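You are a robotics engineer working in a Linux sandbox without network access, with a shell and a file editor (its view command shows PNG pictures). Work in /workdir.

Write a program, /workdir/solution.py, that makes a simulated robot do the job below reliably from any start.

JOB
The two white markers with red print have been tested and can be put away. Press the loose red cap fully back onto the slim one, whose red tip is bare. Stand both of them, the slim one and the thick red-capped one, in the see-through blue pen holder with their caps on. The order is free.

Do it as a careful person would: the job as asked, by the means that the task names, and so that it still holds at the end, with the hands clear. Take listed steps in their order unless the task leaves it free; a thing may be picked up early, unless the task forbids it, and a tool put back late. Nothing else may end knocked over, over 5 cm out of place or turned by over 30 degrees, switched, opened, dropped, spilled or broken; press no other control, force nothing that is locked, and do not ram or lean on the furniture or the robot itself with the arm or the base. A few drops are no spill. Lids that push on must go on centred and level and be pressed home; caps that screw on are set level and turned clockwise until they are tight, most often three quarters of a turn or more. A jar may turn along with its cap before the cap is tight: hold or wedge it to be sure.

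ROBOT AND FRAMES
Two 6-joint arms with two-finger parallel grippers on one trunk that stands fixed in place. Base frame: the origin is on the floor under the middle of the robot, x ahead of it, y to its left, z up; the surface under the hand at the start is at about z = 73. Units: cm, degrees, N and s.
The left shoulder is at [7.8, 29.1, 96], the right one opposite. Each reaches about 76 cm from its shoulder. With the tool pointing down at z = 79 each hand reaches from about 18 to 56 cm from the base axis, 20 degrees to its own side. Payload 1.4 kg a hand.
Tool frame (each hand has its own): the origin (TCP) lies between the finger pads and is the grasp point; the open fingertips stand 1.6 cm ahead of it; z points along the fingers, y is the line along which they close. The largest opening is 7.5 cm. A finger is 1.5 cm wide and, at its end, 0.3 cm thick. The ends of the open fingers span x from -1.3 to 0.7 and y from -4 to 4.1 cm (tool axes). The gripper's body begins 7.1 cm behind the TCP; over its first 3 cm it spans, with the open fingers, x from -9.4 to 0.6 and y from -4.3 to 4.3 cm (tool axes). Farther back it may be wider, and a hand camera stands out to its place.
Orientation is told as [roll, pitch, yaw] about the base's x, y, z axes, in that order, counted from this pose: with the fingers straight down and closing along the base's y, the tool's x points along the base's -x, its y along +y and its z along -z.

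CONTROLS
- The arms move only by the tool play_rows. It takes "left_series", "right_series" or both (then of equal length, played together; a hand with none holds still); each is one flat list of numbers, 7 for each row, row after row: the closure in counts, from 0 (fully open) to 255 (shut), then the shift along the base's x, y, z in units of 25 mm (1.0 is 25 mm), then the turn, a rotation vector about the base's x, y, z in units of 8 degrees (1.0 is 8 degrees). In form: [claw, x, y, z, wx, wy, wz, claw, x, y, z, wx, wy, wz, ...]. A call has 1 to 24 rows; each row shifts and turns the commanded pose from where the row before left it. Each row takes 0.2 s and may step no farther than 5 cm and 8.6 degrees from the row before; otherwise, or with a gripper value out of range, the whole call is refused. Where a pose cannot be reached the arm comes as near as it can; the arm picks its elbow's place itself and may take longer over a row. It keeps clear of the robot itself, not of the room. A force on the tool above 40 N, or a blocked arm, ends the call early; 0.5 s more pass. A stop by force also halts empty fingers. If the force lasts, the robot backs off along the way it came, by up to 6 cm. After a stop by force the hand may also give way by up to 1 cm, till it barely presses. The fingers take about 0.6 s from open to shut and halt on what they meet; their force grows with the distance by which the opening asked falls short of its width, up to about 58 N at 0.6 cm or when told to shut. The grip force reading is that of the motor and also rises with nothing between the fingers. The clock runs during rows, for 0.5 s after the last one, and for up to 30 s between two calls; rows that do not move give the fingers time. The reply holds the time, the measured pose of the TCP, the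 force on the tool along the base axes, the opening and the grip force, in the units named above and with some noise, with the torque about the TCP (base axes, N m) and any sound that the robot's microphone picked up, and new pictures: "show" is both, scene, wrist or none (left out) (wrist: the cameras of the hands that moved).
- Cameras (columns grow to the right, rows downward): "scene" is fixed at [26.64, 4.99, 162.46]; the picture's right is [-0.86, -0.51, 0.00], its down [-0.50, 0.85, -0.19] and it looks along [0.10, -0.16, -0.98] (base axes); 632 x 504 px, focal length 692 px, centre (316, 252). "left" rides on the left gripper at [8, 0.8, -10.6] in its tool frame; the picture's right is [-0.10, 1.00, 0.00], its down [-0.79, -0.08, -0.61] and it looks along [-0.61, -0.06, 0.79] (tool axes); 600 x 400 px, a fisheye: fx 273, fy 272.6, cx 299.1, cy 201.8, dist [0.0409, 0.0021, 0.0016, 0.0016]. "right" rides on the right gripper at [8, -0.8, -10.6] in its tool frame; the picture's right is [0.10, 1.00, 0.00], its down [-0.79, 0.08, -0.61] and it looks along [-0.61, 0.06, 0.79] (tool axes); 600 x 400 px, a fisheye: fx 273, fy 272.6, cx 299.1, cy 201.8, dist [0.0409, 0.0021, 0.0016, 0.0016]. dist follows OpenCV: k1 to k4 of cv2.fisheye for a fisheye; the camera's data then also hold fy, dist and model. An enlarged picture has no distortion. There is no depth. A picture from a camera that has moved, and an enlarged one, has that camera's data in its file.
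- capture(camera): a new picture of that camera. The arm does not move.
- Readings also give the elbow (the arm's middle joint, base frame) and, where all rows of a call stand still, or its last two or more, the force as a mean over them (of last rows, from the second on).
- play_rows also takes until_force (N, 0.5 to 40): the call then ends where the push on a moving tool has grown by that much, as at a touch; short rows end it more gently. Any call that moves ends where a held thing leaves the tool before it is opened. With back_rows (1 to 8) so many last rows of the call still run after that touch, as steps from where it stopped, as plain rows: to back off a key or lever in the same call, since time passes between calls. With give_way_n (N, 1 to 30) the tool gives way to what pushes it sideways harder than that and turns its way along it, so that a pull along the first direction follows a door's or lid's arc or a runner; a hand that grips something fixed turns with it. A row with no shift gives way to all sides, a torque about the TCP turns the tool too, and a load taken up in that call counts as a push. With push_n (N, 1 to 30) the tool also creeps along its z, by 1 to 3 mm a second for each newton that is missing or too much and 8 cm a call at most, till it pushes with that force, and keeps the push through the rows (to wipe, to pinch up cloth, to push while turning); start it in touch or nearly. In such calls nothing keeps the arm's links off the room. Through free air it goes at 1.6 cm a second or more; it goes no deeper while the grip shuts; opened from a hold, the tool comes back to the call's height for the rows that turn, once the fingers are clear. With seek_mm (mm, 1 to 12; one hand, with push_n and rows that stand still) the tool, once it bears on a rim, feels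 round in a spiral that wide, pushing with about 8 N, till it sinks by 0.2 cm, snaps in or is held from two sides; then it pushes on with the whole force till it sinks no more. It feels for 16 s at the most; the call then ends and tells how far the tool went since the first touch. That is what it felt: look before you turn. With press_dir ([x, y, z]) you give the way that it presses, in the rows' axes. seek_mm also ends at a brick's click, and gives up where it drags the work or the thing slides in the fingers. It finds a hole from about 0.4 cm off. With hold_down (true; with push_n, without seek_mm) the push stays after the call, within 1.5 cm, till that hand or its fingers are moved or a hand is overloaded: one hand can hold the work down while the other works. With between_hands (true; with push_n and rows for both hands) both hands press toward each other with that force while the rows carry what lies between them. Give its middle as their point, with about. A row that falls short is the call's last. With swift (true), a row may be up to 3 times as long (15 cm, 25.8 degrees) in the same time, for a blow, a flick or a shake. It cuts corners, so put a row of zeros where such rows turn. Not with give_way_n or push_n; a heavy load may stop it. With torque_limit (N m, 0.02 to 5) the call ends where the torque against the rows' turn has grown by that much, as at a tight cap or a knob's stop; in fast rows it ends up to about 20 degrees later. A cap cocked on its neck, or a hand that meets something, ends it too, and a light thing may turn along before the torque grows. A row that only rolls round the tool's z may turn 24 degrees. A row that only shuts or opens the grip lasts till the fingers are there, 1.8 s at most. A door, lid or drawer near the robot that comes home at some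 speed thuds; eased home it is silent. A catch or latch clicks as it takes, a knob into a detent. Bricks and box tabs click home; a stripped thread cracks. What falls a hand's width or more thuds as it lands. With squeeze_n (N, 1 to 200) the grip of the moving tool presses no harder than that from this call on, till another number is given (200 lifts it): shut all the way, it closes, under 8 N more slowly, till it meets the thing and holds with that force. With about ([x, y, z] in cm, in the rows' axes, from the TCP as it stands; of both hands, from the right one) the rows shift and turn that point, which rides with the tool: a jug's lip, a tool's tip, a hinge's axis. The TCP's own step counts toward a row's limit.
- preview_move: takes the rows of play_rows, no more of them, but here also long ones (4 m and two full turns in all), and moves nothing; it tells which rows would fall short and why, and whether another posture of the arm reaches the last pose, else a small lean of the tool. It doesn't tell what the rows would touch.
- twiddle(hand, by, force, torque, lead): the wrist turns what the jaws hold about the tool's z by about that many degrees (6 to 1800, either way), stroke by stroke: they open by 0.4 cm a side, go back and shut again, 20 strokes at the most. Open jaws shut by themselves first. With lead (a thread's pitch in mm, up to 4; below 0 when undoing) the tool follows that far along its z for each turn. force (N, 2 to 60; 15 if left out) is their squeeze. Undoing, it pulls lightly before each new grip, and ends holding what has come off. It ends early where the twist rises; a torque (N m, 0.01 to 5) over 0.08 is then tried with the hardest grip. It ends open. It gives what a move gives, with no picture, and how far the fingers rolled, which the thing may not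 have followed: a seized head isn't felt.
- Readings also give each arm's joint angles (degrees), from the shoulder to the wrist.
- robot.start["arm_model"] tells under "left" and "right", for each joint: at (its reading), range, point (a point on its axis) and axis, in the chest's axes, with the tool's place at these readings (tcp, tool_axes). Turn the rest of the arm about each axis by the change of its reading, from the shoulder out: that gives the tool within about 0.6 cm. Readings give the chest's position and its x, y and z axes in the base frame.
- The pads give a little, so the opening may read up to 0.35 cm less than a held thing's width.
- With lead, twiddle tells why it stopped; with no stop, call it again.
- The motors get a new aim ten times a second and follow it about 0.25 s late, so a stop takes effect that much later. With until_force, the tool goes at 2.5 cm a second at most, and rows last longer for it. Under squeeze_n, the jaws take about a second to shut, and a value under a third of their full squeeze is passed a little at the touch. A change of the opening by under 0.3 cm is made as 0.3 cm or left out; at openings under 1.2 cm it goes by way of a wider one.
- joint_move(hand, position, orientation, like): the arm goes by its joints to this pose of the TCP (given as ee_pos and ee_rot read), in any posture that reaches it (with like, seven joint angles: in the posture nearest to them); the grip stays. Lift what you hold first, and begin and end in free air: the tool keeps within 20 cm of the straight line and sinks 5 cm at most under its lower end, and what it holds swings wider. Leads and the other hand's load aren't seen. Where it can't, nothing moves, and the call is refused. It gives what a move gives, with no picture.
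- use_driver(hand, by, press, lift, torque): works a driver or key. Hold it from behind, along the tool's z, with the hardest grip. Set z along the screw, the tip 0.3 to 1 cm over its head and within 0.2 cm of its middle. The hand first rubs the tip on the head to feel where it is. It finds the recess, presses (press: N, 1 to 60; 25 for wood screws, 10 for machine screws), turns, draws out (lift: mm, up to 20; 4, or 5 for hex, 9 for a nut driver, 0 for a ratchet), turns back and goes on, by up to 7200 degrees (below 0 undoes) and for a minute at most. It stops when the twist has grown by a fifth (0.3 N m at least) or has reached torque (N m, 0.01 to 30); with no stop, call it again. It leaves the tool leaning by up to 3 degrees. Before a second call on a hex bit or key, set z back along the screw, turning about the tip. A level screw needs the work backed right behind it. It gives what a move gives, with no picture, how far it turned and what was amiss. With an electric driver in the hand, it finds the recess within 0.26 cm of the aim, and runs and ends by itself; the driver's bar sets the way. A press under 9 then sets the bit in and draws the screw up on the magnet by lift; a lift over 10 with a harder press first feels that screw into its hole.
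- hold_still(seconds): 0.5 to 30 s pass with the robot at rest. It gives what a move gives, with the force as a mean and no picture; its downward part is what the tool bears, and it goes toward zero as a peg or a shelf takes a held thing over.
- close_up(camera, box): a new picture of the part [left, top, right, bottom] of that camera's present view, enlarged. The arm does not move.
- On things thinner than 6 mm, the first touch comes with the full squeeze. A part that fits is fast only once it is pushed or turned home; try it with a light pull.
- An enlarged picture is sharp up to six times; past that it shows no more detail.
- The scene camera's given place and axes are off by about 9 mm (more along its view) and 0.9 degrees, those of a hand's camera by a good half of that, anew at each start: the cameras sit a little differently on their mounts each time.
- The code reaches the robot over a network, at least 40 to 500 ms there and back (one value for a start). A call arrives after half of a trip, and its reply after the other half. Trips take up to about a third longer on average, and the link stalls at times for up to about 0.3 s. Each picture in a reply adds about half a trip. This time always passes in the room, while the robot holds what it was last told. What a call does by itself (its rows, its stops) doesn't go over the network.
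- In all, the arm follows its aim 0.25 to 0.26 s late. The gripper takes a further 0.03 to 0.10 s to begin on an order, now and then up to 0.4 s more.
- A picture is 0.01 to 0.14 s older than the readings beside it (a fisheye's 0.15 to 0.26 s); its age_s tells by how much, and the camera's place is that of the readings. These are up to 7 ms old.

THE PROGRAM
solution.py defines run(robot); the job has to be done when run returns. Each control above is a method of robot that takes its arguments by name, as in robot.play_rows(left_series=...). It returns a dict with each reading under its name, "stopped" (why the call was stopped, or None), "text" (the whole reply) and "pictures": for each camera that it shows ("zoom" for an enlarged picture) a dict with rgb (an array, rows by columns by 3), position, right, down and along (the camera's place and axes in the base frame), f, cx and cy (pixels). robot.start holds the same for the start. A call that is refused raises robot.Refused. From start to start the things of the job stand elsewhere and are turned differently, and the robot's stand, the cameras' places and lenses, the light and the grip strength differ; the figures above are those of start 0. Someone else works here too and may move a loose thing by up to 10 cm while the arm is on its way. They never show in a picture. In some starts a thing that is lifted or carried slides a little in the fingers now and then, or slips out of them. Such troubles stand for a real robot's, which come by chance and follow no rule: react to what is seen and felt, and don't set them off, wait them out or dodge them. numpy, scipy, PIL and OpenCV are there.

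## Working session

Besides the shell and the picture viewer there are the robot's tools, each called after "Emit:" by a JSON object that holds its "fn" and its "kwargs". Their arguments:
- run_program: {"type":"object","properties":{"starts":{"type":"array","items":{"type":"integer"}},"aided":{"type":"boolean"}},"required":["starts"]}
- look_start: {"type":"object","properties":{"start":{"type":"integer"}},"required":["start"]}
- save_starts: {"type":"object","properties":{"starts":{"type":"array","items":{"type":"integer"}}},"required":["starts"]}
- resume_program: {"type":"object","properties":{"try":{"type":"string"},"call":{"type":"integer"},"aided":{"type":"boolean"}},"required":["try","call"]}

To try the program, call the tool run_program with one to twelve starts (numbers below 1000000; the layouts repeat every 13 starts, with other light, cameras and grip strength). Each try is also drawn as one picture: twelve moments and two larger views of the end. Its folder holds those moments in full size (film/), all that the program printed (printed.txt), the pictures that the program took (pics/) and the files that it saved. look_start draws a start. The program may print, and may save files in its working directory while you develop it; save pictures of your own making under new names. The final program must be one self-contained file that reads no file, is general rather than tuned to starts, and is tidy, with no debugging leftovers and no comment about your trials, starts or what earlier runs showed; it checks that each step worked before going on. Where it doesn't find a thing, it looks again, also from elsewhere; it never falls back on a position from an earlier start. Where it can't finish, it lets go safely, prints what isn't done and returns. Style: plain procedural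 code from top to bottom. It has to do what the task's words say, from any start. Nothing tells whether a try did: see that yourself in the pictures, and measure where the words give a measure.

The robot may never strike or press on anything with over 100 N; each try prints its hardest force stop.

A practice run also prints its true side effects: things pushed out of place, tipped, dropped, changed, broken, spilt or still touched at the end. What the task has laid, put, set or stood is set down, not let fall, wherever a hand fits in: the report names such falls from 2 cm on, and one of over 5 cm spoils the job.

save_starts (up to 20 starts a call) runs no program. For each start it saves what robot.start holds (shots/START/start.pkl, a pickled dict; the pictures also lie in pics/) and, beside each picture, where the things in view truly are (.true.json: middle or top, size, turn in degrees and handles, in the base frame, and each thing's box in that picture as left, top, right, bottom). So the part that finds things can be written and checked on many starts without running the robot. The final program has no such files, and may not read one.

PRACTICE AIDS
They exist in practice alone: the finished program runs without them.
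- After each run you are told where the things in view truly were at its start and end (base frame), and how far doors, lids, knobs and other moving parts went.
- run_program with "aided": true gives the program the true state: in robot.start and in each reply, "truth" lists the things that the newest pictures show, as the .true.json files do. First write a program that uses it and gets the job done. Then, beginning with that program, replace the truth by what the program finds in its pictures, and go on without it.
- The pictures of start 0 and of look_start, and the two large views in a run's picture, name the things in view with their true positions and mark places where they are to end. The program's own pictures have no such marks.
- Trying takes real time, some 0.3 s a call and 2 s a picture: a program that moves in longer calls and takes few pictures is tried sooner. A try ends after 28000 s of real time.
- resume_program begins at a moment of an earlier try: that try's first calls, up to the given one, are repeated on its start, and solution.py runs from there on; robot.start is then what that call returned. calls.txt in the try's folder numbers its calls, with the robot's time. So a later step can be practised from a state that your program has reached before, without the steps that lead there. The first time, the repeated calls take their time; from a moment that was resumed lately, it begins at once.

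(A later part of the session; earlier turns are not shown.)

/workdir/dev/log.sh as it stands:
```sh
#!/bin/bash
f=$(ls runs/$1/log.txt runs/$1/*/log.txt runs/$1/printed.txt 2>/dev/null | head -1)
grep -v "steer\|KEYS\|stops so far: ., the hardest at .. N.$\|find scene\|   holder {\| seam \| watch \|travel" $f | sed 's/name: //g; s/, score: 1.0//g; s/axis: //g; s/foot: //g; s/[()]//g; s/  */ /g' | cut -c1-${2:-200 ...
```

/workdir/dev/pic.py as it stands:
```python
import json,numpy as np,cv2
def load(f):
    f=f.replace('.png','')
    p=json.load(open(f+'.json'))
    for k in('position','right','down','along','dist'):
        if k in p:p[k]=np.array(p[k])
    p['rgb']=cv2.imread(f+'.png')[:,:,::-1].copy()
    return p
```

View /workdir/runs/038_start731/film.png

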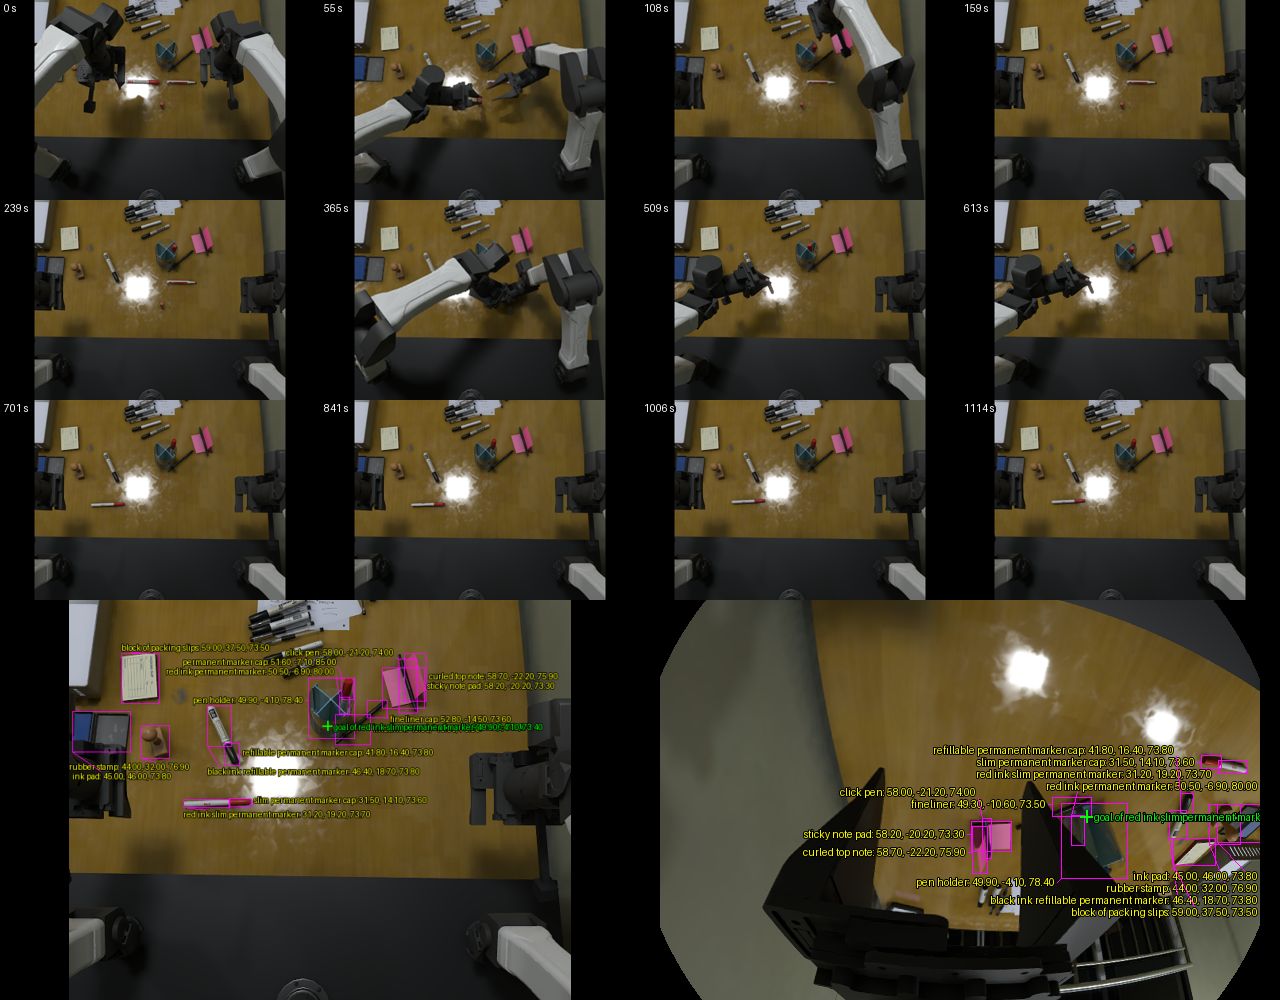

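```bash
cd /workdir && dev/log.sh 038_start737 220 | grep -n "FAULT\|DROP\|FAILED\|SURVEY\|STOP\|TEXT\|capping\|stand " | head -40; echo; dev/log.sh 038_start736 220 | grep -n "FAULT\|DROP\|FAILED\|SURVEY\|STOP\|TEXT\|capping\|stand " | head -30; ls runs/038_start737/film
```

```text
1:[0|0] FAULTS [cap_over, thick_moved]
6:[4|8] SURVEY [55.92 -4.37 83.9 ] [thick mid [44.88 4.4 73.85] axis [-0.01 -1. 0. ] score 0.70, bare mid [ 45.11 -12.04 73.65] axis [-0. -1. 0.] score 0.88, cap mid [35.05 -3.52 75.15] axis [0. 0. 1.] score 0.96]
8:[4|8] FAULT thick_moved
25:[54|44] SURVEY [55.92 -4.37 83.9 ] [bare mid [ 45.11 -12.05 73.65] axis [-0. -1. 0.] score 0.88, cap mid [35.09 -3.49 75.15] axis [0. 0. 1.] score 0.96]
37:[96|79] SURVEY [55.92 -4.37 83.9 ] [bare mid [ 45.11 -12.04 73.65] axis [-0. -1. 0.] score 0.88, cap mid [35.14 -3.56 75.15] axis [0. 0. 1.] score 0.96]
51:[132|104] capping 1.75, [29., 8., 73.], [0.87, 0.5 , 0. ], [ 0.87, -0.5 , 0. ]
53:[153|119] stand -0.33
54:[157|120] FAULT cap_over
55:[161|123] DROPPED left
57:[167|126] FAILED cap_marker 
66:[184|140] SURVEY [55.92 -4.37 83.9 ] []
67:[184|140] FAILED cap_marker 
76:[197|153] SURVEY [55.92 -4.37 83.9 ] []
77:[197|153] FAILED cap_marker 
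86:[210|166] SURVEY [55.92 -4.37 83.9 ] []
87:[210|166] FAILED cap_marker 
98:[223|180] SURVEY [55.92 -4.37 83.9 ] []
99:[223|180] FAILED cap_marker 
110:[236|194] SURVEY [55.92 -4.37 83.9 ] []
111:[236|194] FAILED cap_marker 
116:[255|213] SURVEY [55.92 -4.37 83.9 ] [bare mid [ 37.07 -14.07 73.65] axis [-0.02 -1. 0. ] score 0.92]
117:[255|213] FAILED look_for_strays [thick],
144:[286|242] SURVEY [55.92 -4.37 83.9 ] [bare mid [ 37.06 -14.07 73.65] axis [-0.01 -1. 0. ] score 0.92]
145:[286|242] FAILED cap_marker 
168:[313|269] SURVEY [55.92 -4.37 83.9 ] [bare mid [ 37.07 -14.07 73.65] axis [-0.01 -1. 0. ] score 0.92]
169:[313|269] FAILED cap_marker 
197:[342|299] SURVEY [55.92 -4.37 83.9 ] [bare mid [ 36.56 -14.7 73.65] axis [ 0.02 -1. 0. ] score 0.81]
198:[342|299] FAILED cap_marker 
226:[370|329] SURVEY [55.92 -4.37 83.9 ] [bare mid [ 36.56 -14.71 73.65] axis [ 0.02 -1. 0. ] score 0.83]
227:[370|329] FAILED cap_marker 
252:[397|357] SURVEY [55.92 -4.37 83.9 ] [bare mid [ 37.07 -14.07 73.65] axis [-0.01 -1. 0. ] score 0.92]
253:[397|357] FAILED cap_marker 
276:[424|384] SURVEY [55.92 -4.37 83.9 ] [bare mid [ 37.07 -14.07 73.65] axis [-0.01 -1. 0. ] score 0.92]
277:[424|384] FAILED cap_marker 
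280:[424|390] SURVEY [55.92 -4.37 83.9 ] [bare mid [ 37.06 -14.07 73.65] axis [-0.01 -1. 0. ] score 0.92]
281:[424|390] FAILED look_for_strays [thick],

1:[0|0] FAULTS [bare_over, thick_holdermoved]
6:[4|8] SURVEY [53.76 -9.15 83.9 ] [thick mid [44.78 1.37 73.85] axis [-0.02 -1. 0. ] score 0.95, bare mid [ 44.81 -15.15 73.65] axis [-0.02 -1. 0. ] score 0.96, cap mid [34.8 -6.53 75.15] axis [0. 0. 1.] score 0.96]
24:[62|43] SURVEY [53.76 -9.15 83.9 ] [bare mid [ 44.81 -15.14 73.65] axis [-0.02 -1. 0. ] score 0.96, cap mid [34.81 -6.53 75.15] axis [0. 0. 1.] score 0.96]
25:[62|43] FAULT thick_holdermoved
30:[82|51] FAILED store_marker thick,
33:[85|57] SURVEY [53.76 -9.15 83.9 ] [bare mid [ 44.81 -15.15 73.65] axis [-0.02 -1. 0. ] score 0.96, cap mid [34.79 -6.54 75.15] axis [0. 0. 1.] score 0.96]
45:[140|93] SURVEY [54.05 -9.34 83.9 ] [bare mid [ 44.81 -15.15 73.65] axis [-0.02 -1. 0. ] score 0.96, cap mid [34.74 -6.57 75.15] axis [0. 0. 1.] score 0.96]
62:[223|142] SURVEY [54.05 -9.34 83.9 ] [bare mid [ 36.71 -16.49 73.65] axis [-0.46 0.89 0. ] score 0.96]
69:[247|158] capping 2.08, [27., 6., 73.], [0.87, 0.5 , 0. ], [ 0.87, -0.5 , 0. ]
70:[253|159] FAULT bare_over
71:[258|162] DROPPED right
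72:[258|162] FAILED cap_marker 
81:[286|183] SURVEY [54.05 -9.34 83.9 ] []
82:[286|183] FAILED cap_marker 
91:[310|203] SURVEY [54.05 -9.34 83.9 ] []
92:[310|203] FAILED cap_marker 
101:[333|223] SURVEY [54.05 -9.34 83.9 ] []
102:[333|223] FAILED cap_marker 
110:[356|242] SURVEY [54.05 -9.34 83.9 ] []
111:[356|242] FAILED cap_marker 
119:[378|261] SURVEY [54.05 -9.34 83.9 ] []
120:[378|261] FAILED cap_marker 
125:[400|286] SURVEY [54.05 -9.34 83.9 ] [cap mid [33.55 20.03 75.15] axis [0. 0. 1.] score 0.86]
126:[400|286] FAILED look_for_strays [thick],
140:[449|317] SURVEY [54.05 -9.34 83.9 ] [cap mid [33.53 20.06 75.15] axis [0. 0. 1.] score 0.86]
141:[449|317] FAILED cap_marker 
153:[487|346] SURVEY [54.05 -9.34 83.9 ] [cap mid [33.55 20.01 75.15] axis [0. 0. 1.] score 0.86]
154:[487|346] FAILED cap_marker 
171:[526|378] SURVEY [54.05 -9.34 83.9 ] [cap mid [31.71 17.85 75.15] axis [0. 0. 1.] score 0.97]
172:[526|378] FAILED cap_marker 
00_0s.png
01_38s.png
02_60s.png
03_92s.png
04_114s.png
05_167s.png
06_195s.png
07_236s.png
08_274s.png
09_360s.png
10_397s.png
11_427s.png
```

View /workdir/runs/038_start737/film.png

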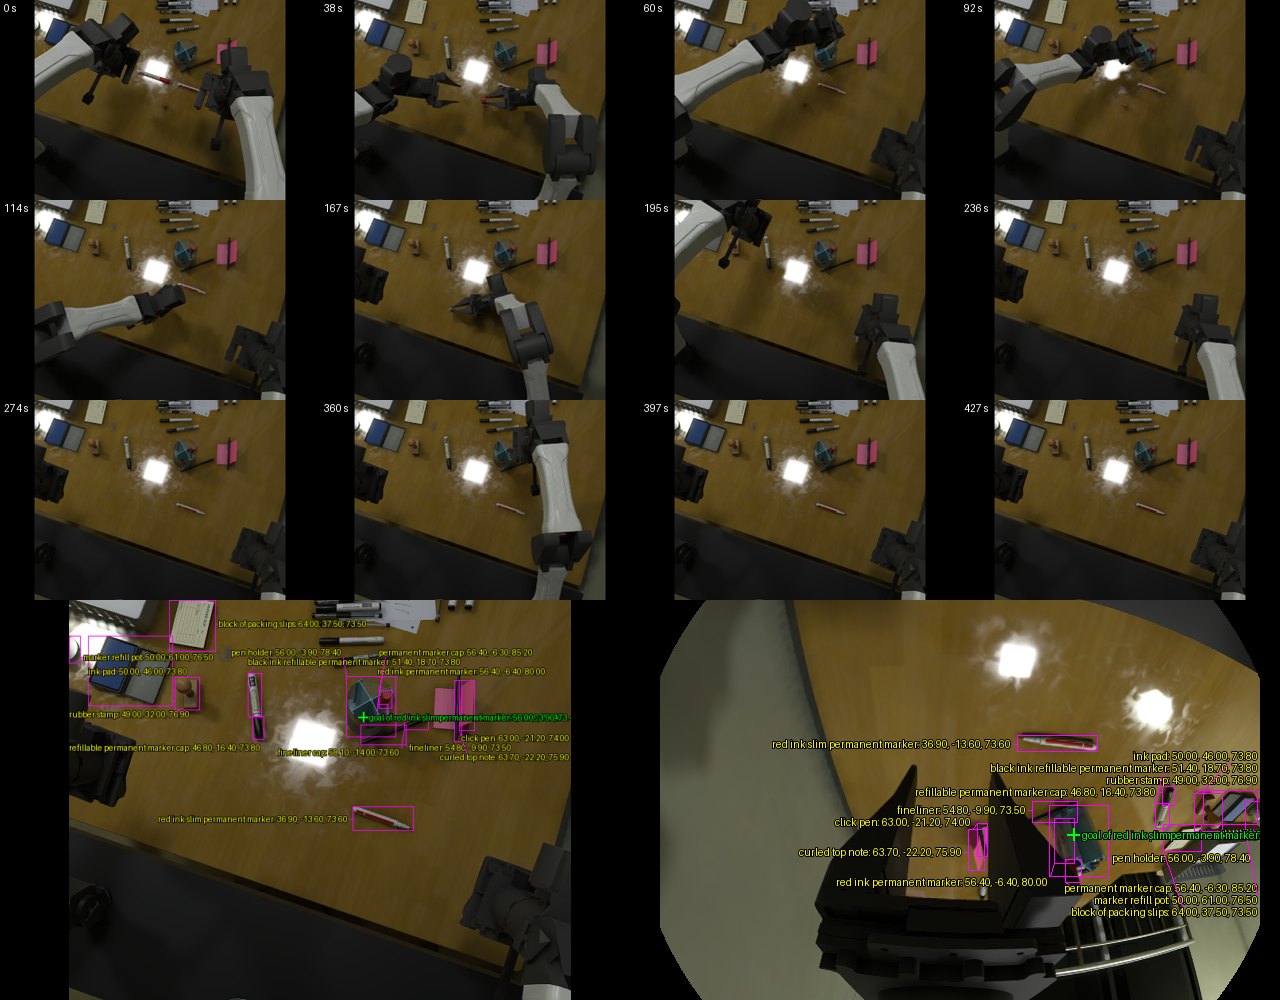

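```bash
cd /workdir && ls runs/038_start736/pics | grep -v json | awk -F_ '$1>=163 && $1<=184 || $1>=287 && $1 <= 317' | tr '\n' ' '; cat dev/refit.py; cat dev/sub.py; cat dev/mont.py
```

```text
167_scene.png 168_zoom.png 169_zoom.png 171_zoom.png 173_zoom.png 287_zoom.png 290_right.png 291_zoom.png 292_zoom.png 293_zoom.png 310_scene.png 311_zoom.png 312_zoom.png 313_zoom.png 314_zoom.png 315_zoom.png 316_zoom.png 317_zoom.png import sys,pickle,glob,os,json; sys.path.insert(0,'/workdir/dev')
exec(''.join(open(f'/workdir/src/{n}.py').read() for n in('a_base','dbg','b_vision')))
from pic import load
os.system('rm -rf /tmp/f; mkdir /tmp/f'); FITDIR[0]='/tmp/f/'
_c={}
def case(run,n):
    """view and args of fit n of a run"""
    d=glob.glob(f'/workdir/runs/{run}*')[0]
    pos,cx,f,chk,a=pickle.load(open(f'{d}/arg_{n:03d}.pkl','rb'))
    if d not in _c: _c[d]=[(j[:-5],json.load(open(j))) for j in sorted(glob.glob(d+'/pics/*.json')) if 'true' not in j]
    for p,j in _c[d]:
        if np.allclose(j['position'],pos,atol=2.0) and abs(j['f']-f)<0.5:
            v=load(p)
            if int(v['rgb'][::7,::7].astype(int).sum())==chk: return dict(make_view(v),position=pos),a
    raise KeyError(n)
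def sub(f,*pairs):
    s=open(f).read()
    for a,b in zip(pairs[::2],pairs[1::2]):
        assert s.count(a)>=1,(f,a)
        s=s.replace(a,b)
    open(f,'w').write(s)
import sys
from PIL import Image, ImageDraw
out=sys.argv[1]; cols=int(sys.argv[2]); w=int(sys.argv[3]); fs=sys.argv[4:]
ims=[Image.open(f).convert('RGB') for f in fs]
ims=[i.resize((w,int(i.height*w/i.width)),Image.LANCZOS) for i in ims]
h=max(i.height for i in ims)
rows=(len(ims)+cols-1)//cols
W=Image.new('RGB',(w*cols,h*rows))
for k,(i,f) in enumerate(zip(ims,fs)):
    ImageDraw.Draw(i).text((3,3),'/'.join(f.split('/')[-3:]),fill=(0,255,0))
    W.paste(i,(w*(k%cols),h*(k//cols)))
W.save(out)
```

```bash
cd /workdir && ls runs/038_start736/pics | grep -v json | tr '\n' ' '; cd runs/038_start736/pics; python3 /workdir/dev/mont.py /tmp/m.png 3 500 167_scene.png 168_zoom.png 169_zoom.png 171_zoom.png 173_zoom.png 290_right.png 291_zoom.png 292_zoom.png 293_zoom.png; cd /workdir;  grep "^\[2[5-8][0-9]|" runs/038_start736/log.txt | grep -v steer | cut -c1-200
```

```text
000_left.png 000_right.png 000_scene.png 003_scene.png 004_zoom.png 005_zoom.png 006_zoom.png 007_zoom.png 008_zoom.png 011_zoom.png 014_zoom.png 025_zoom.png 029_zoom.png 032_zoom.png 033_zoom.png 035_zoom.png 038_zoom.png 044_zoom.png 048_scene.png 049_zoom.png 050_zoom.png 051_zoom.png 052_zoom.png 055_zoom.png 057_zoom.png 060_zoom.png 065_scene.png 066_zoom.png 067_zoom.png 068_zoom.png 069_zoom.png 072_zoom.png 074_zoom.png 077_zoom.png 082_zoom.png 104_zoom.png 109_scene.png 110_zoom.png 111_zoom.png 112_zoom.png 113_zoom.png 116_zoom.png 118_zoom.png 124_zoom.png 131_zoom.png 135_zoom.png 137_zoom.png 149_zoom.png 167_scene.png 168_zoom.png 169_zoom.png 171_zoom.png 173_zoom.png 186_zoom.png 193_scene.png 194_zoom.png 195_zoom.png 196_zoom.png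 197_zoom.png 198_zoom.png 200_right.png 201_zoom.png 202_zoom.png 203_zoom.png 204_zoom.png 208_right.png 209_zoom.png 210_zoom.png 211_zoom.png 212_zoom.png 214_scene.png 215_zoom.png 216_zoom.png 217_zoom.png 218_zoom.png 219_zoom.png 221_right.png 222_zoom.png 223_zoom.png 224_zoom.png 225_zoom.png 229_right.png 230_zoom.png 231_zoom.png 232_zoom.png 233_zoom.png 235_scene.png 236_zoom.png 237_zoom.png 238_zoom.png 239_zoom.png 240_zoom.png 242_right.png 243_zoom.png 244_zoom.png 245_zoom.png 246_zoom.png 250_right.png 251_zoom.png 252_zoom.png 253_zoom.png 254_zoom.png 256_scene.png 257_zoom.png 258_zoom.png 259_zoom.png 260_zoom.png 261_zoom.png 263_right.png 264_zoom.png 265_zoom.png 266_zoom.png 267_zoom.png 270_right.png 271_zoom.png 272_zoom.png 274_zoom.png 276_scene.png 277_zoom.png 278_zoom.png 279_zoom.png 280_zoom.png 281_zoom.png 283_right.png 284_zoom.png 285_zoom.png 286_zoom.png 287_zoom.png 290_right.png 291_zoom.png 292_zoom.png 293_zoom.png 310_scene.png 311_zoom.png 312_zoom.png 313_zoom.png 314_zoom.png 315_zoom.png 316_zoom.png 317_zoom.png 318_zoom.png 319_zoom.png 320_zoom.png 321_zoom.png 322_scene.png 323_zoom.png 324_zoom.png 325_zoom.png 326_zoom.png 327_zoom.png 328_zoom.png 329_zoom.png 331_right.png 332_zoom.png 333_zoom.png 334_zoom.png 335_zoom.png 338_left.png 339_zoom.png 340_zoom.png 341_zoom.png 345_right.png 346_zoom.png 347_zoom.png 348_zoom.png 349_zoom.png 352_left.png 354_scene.png 355_zoom.png 356_zoom.png 357_zoom.png 358_zoom.png 359_zoom.png 360_zoom.png 361_zoom.png 363_right.png 364_zoom.png 365_zoom.png 366_zoom.png 367_zoom.png 370_left.png 371_zoom.png 372_zoom.png 376_right.png 377_zoom.png 378_zoom.png 379_zoom.png 382_left.png 384_scene.png 385_zoom.png 386_zoom.png 387_zoom.png 388_zoom.png 389_zoom.png 390_zoom.png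 391_zoom.png 393_right.png 394_zoom.png 395_zoom.png 396_zoom.png 397_zoom.png 398_zoom.png 399_zoom.png 402_left.png 403_zoom.png 404_zoom.png 408_right.png 409_zoom.png 410_zoom.png 411_zoom.png 412_zoom.png 415_left.png 417_scene.png 418_zoom.png 419_zoom.png 420_zoom.png 421_zoom.png 422_zoom.png 423_zoom.png 424_zoom.png 426_right.png 427_zoom.png 428_zoom.png 429_zoom.png 430_zoom.png 431_zoom.png 432_zoom.png 435_left.png 436_zoom.png 437_zoom.png 440_right.png 441_zoom.png 443_zoom.png 444_zoom.png 445_zoom.png 448_left.png 450_scene.png 451_zoom.png 452_zoom.png 453_zoom.png 454_zoom.png 455_zoom.png 456_zoom.png 457_zoom.png 459_right.png 460_zoom.png 461_zoom.png 462_zoom.png 463_zoom.png 466_left.png 467_zoom.png 468_zoom.png 471_right.png 472_zoom.png 473_zoom.png 474_zoom.png 475_zoom.png 479_left.png 481_scene.png 482_zoom.png 483_zoom.png 484_zoom.png 485_zoom.png 486_zoom.png 487_zoom.png 488_zoom.png 490_right.png 491_zoom.png 492_zoom.png 493_zoom.png 494_zoom.png 497_left.png 498_zoom.png 499_zoom.png 502_right.png 503_zoom.png 504_zoom.png 505_zoom.png 506_zoom.png 510_left.png 512_scene.png 513_zoom.png 514_zoom.png 515_zoom.png 516_zoom.png 517_zoom.png 518_zoom.png 519_zoom.png 520_zoom.png 521_zoom.png 522_zoom.png 523_zoom.png [253|159]    travel lag 0.39
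[253|159] FAULT bare_over
[258|162] DROPPED right
[258|162] FAILED cap_marker ()
[258|162] travel right [ 25. -30.  95.] rows 17 spare 0.3
[262|163]    travel lag 0.35
[262|165]    holder {top: ([54.05, -9.35, 83.85]), spin: (15.66), score: 0.94, axis: ([ 0., -0.,  1.])}
[262|166]    find scene rough 0.35 bare mid [ 52.96 -10.62  73.65] axis [-0.83  0.55  0.  ] score 0.25
[262|167]    find scene rough 0.3 bare mid [ 64.99 -24.    73.65] axis [0.97 0.23 0.  ] score 0.33
[262|168]    find scene rough 0.28 bare mid [30.37  5.91 73.65] axis [ 0.92 -0.39  0.  ] score 0.21
[262|169]    find scene rough 0.28 bare mid [ 56.5  -16.58  73.65] axis [ 0.77 -0.64  0.  ] score 0.18
[262|169] travel right [ 40.08 -14.28  92.44] rows 7 spare 2.5
[270|170]    travel lag 0.19
[270|172]    find right rough 0.7 bare mid [23.74 15.83 73.65] axis [-0.2   0.98  0.  ] score 0.53
[270|173]    find right rough 0.57 bare mid [24.27 13.26 73.65] axis [ 0.23 -0.97  0.  ] score 0.53
[270|174]    find right rough 0.3 bare mid [ 64.02 -28.22  73.65] axis [ 0.99 -0.17  0.  ] score 0.18
[270|175]    find right rough 0.29 bare mid [ 65.82 -23.46  73.65] axis [-0.93  0.37  0.  ] score 0.15
[270|175] travel right [ 25. -30.  95.] rows 7 spare 2.5
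[276|176]    travel lag 0.29
[276|176] travel right [ 50.3  -10.79  92.44] rows 10 spare 1.41
[279|177]    travel lag 0.22
[279|179]    find right rough 0.43 bare mid [55.78 32.06 73.65] axis [ 0.84 -0.54  0.  ] score 0.26
[279|180]    find right rough 0.42 bare mid [57.55 33.99 73.65] axis [ 0.18 -0.98  0.  ] score 0.34
[279|181]    find right rough 0.36 bare mid [62.31 28.92 73.65] axis [-0.9  -0.44  0.  ] score 0.37
[279|182]    find right rough 0.33 bare mid [ 62.78 -26.17  73.65] axis [0.98 0.21 0.  ] score 0.27
[279|182] travel right [ 25. -30.  95.] rows 10 spare 1.41
[286|183]    travel lag 0.22
[286|183] SURVEY [54.05 -9.34 83.9 ] []
[286|183] FAILED cap_marker ()
[286|185]    holder {top: ([54.05, -9.34, 83.88]), spin: (15.64), score: 0.93, axis: ([ 0., -0.,  1.])}
[286|186]    find scene rough 0.36 bare mid [ 52.96 -10.64  73.65] axis [-0.84  0.55  0.  ] score 0.25
[286|187]    find scene rough 0.29 bare mid [ 64.99 -24.01  73.65] axis [0.97 0.23 0.  ] score 0.34
[286|188]    find scene rough 0.28 bare mid [ 56.55 -16.6   73.65] axis [ 0.77 -0.63  0.  ] score 0.18
[286|189]    find scene rough 0.28 bare mid [30.37  5.92 73.65] axis [ 0.92 -0.38  0.  ] score 0.21
[286|189] travel right [ 40.08 -14.28  92.44] rows 7 spare 2.5
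```

View /tmp/m.png

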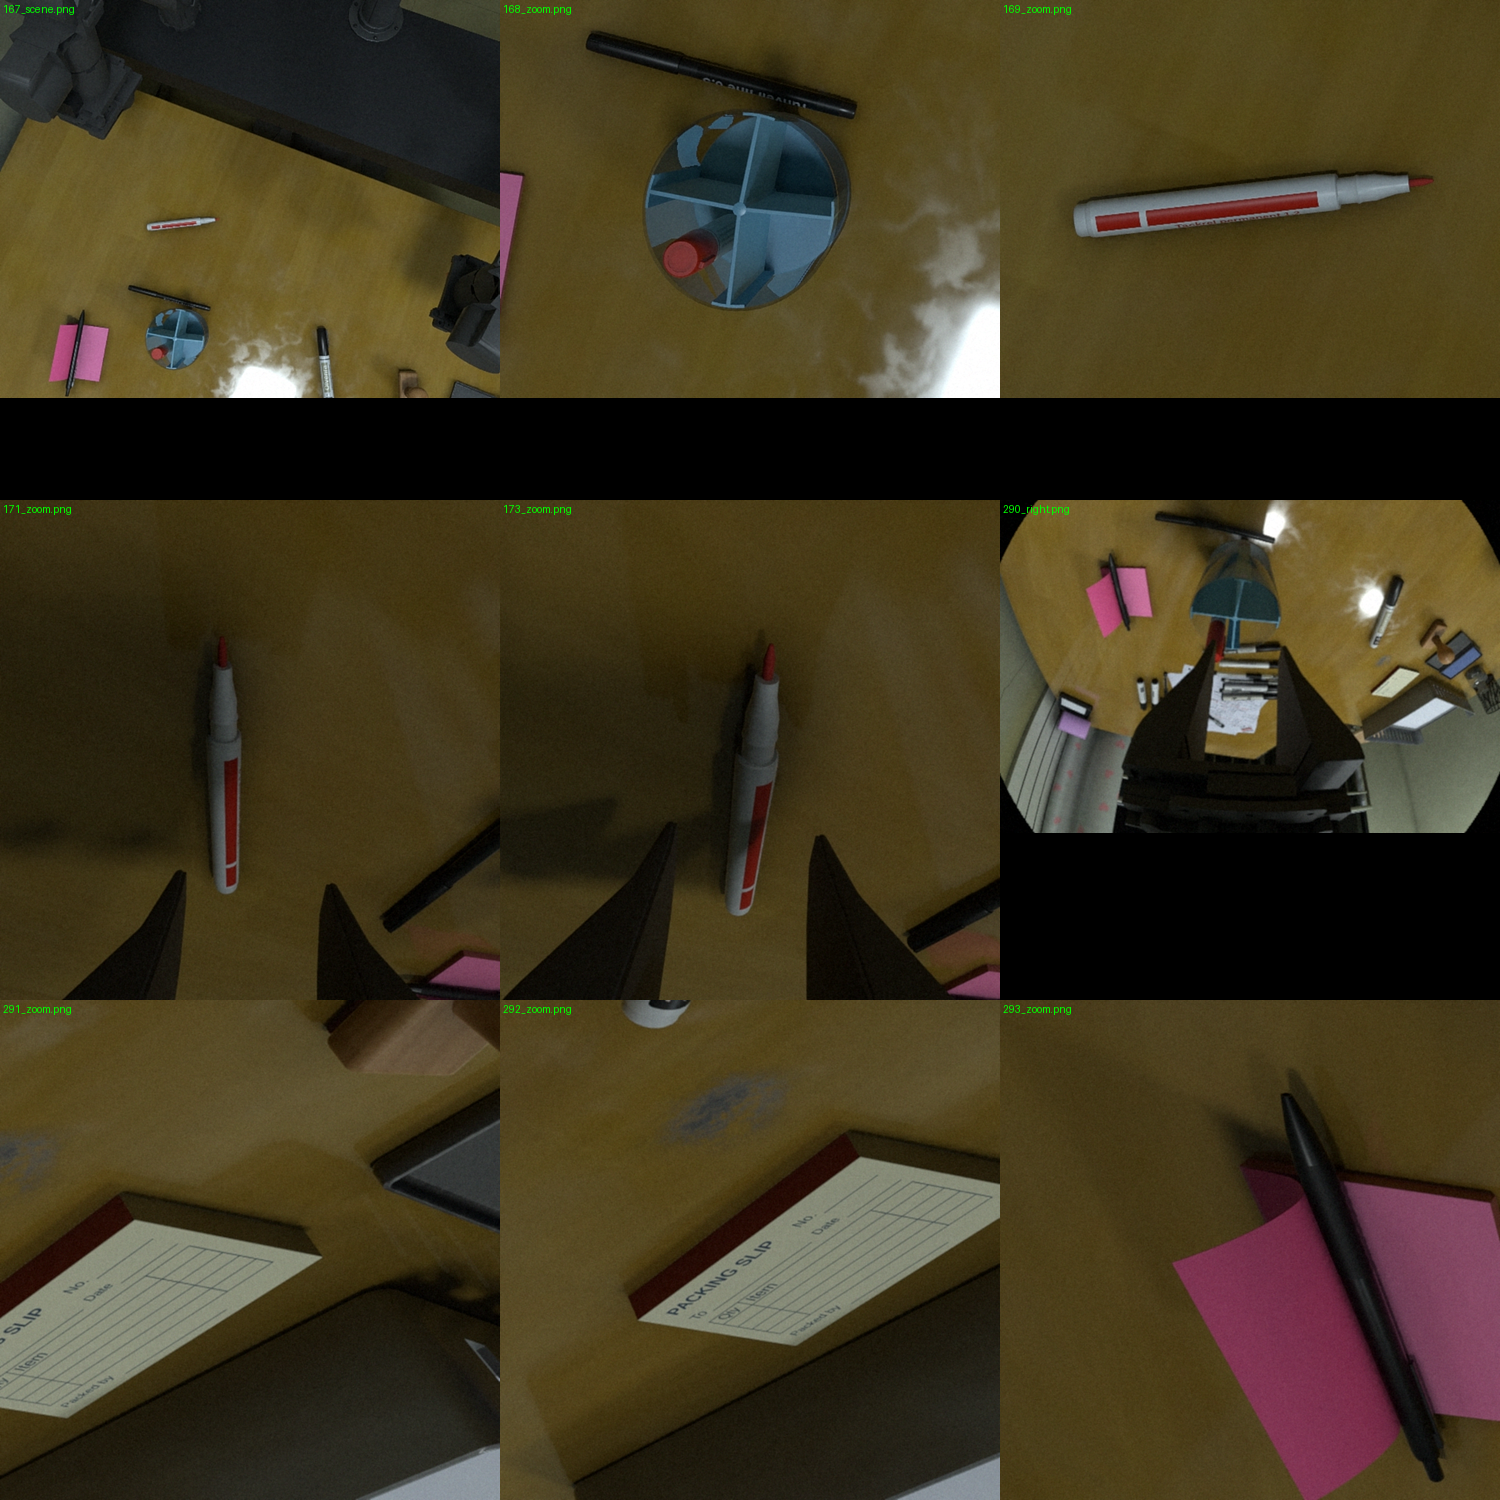

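```bash
cd /workdir/runs/038_start736/pics; python3 /workdir/dev/mont.py /tmp/m.png 3 500 193_scene.png 197_zoom.png 200_right.png 201_zoom.png 338_left.png 352_left.png
```

```text
(no output)
```

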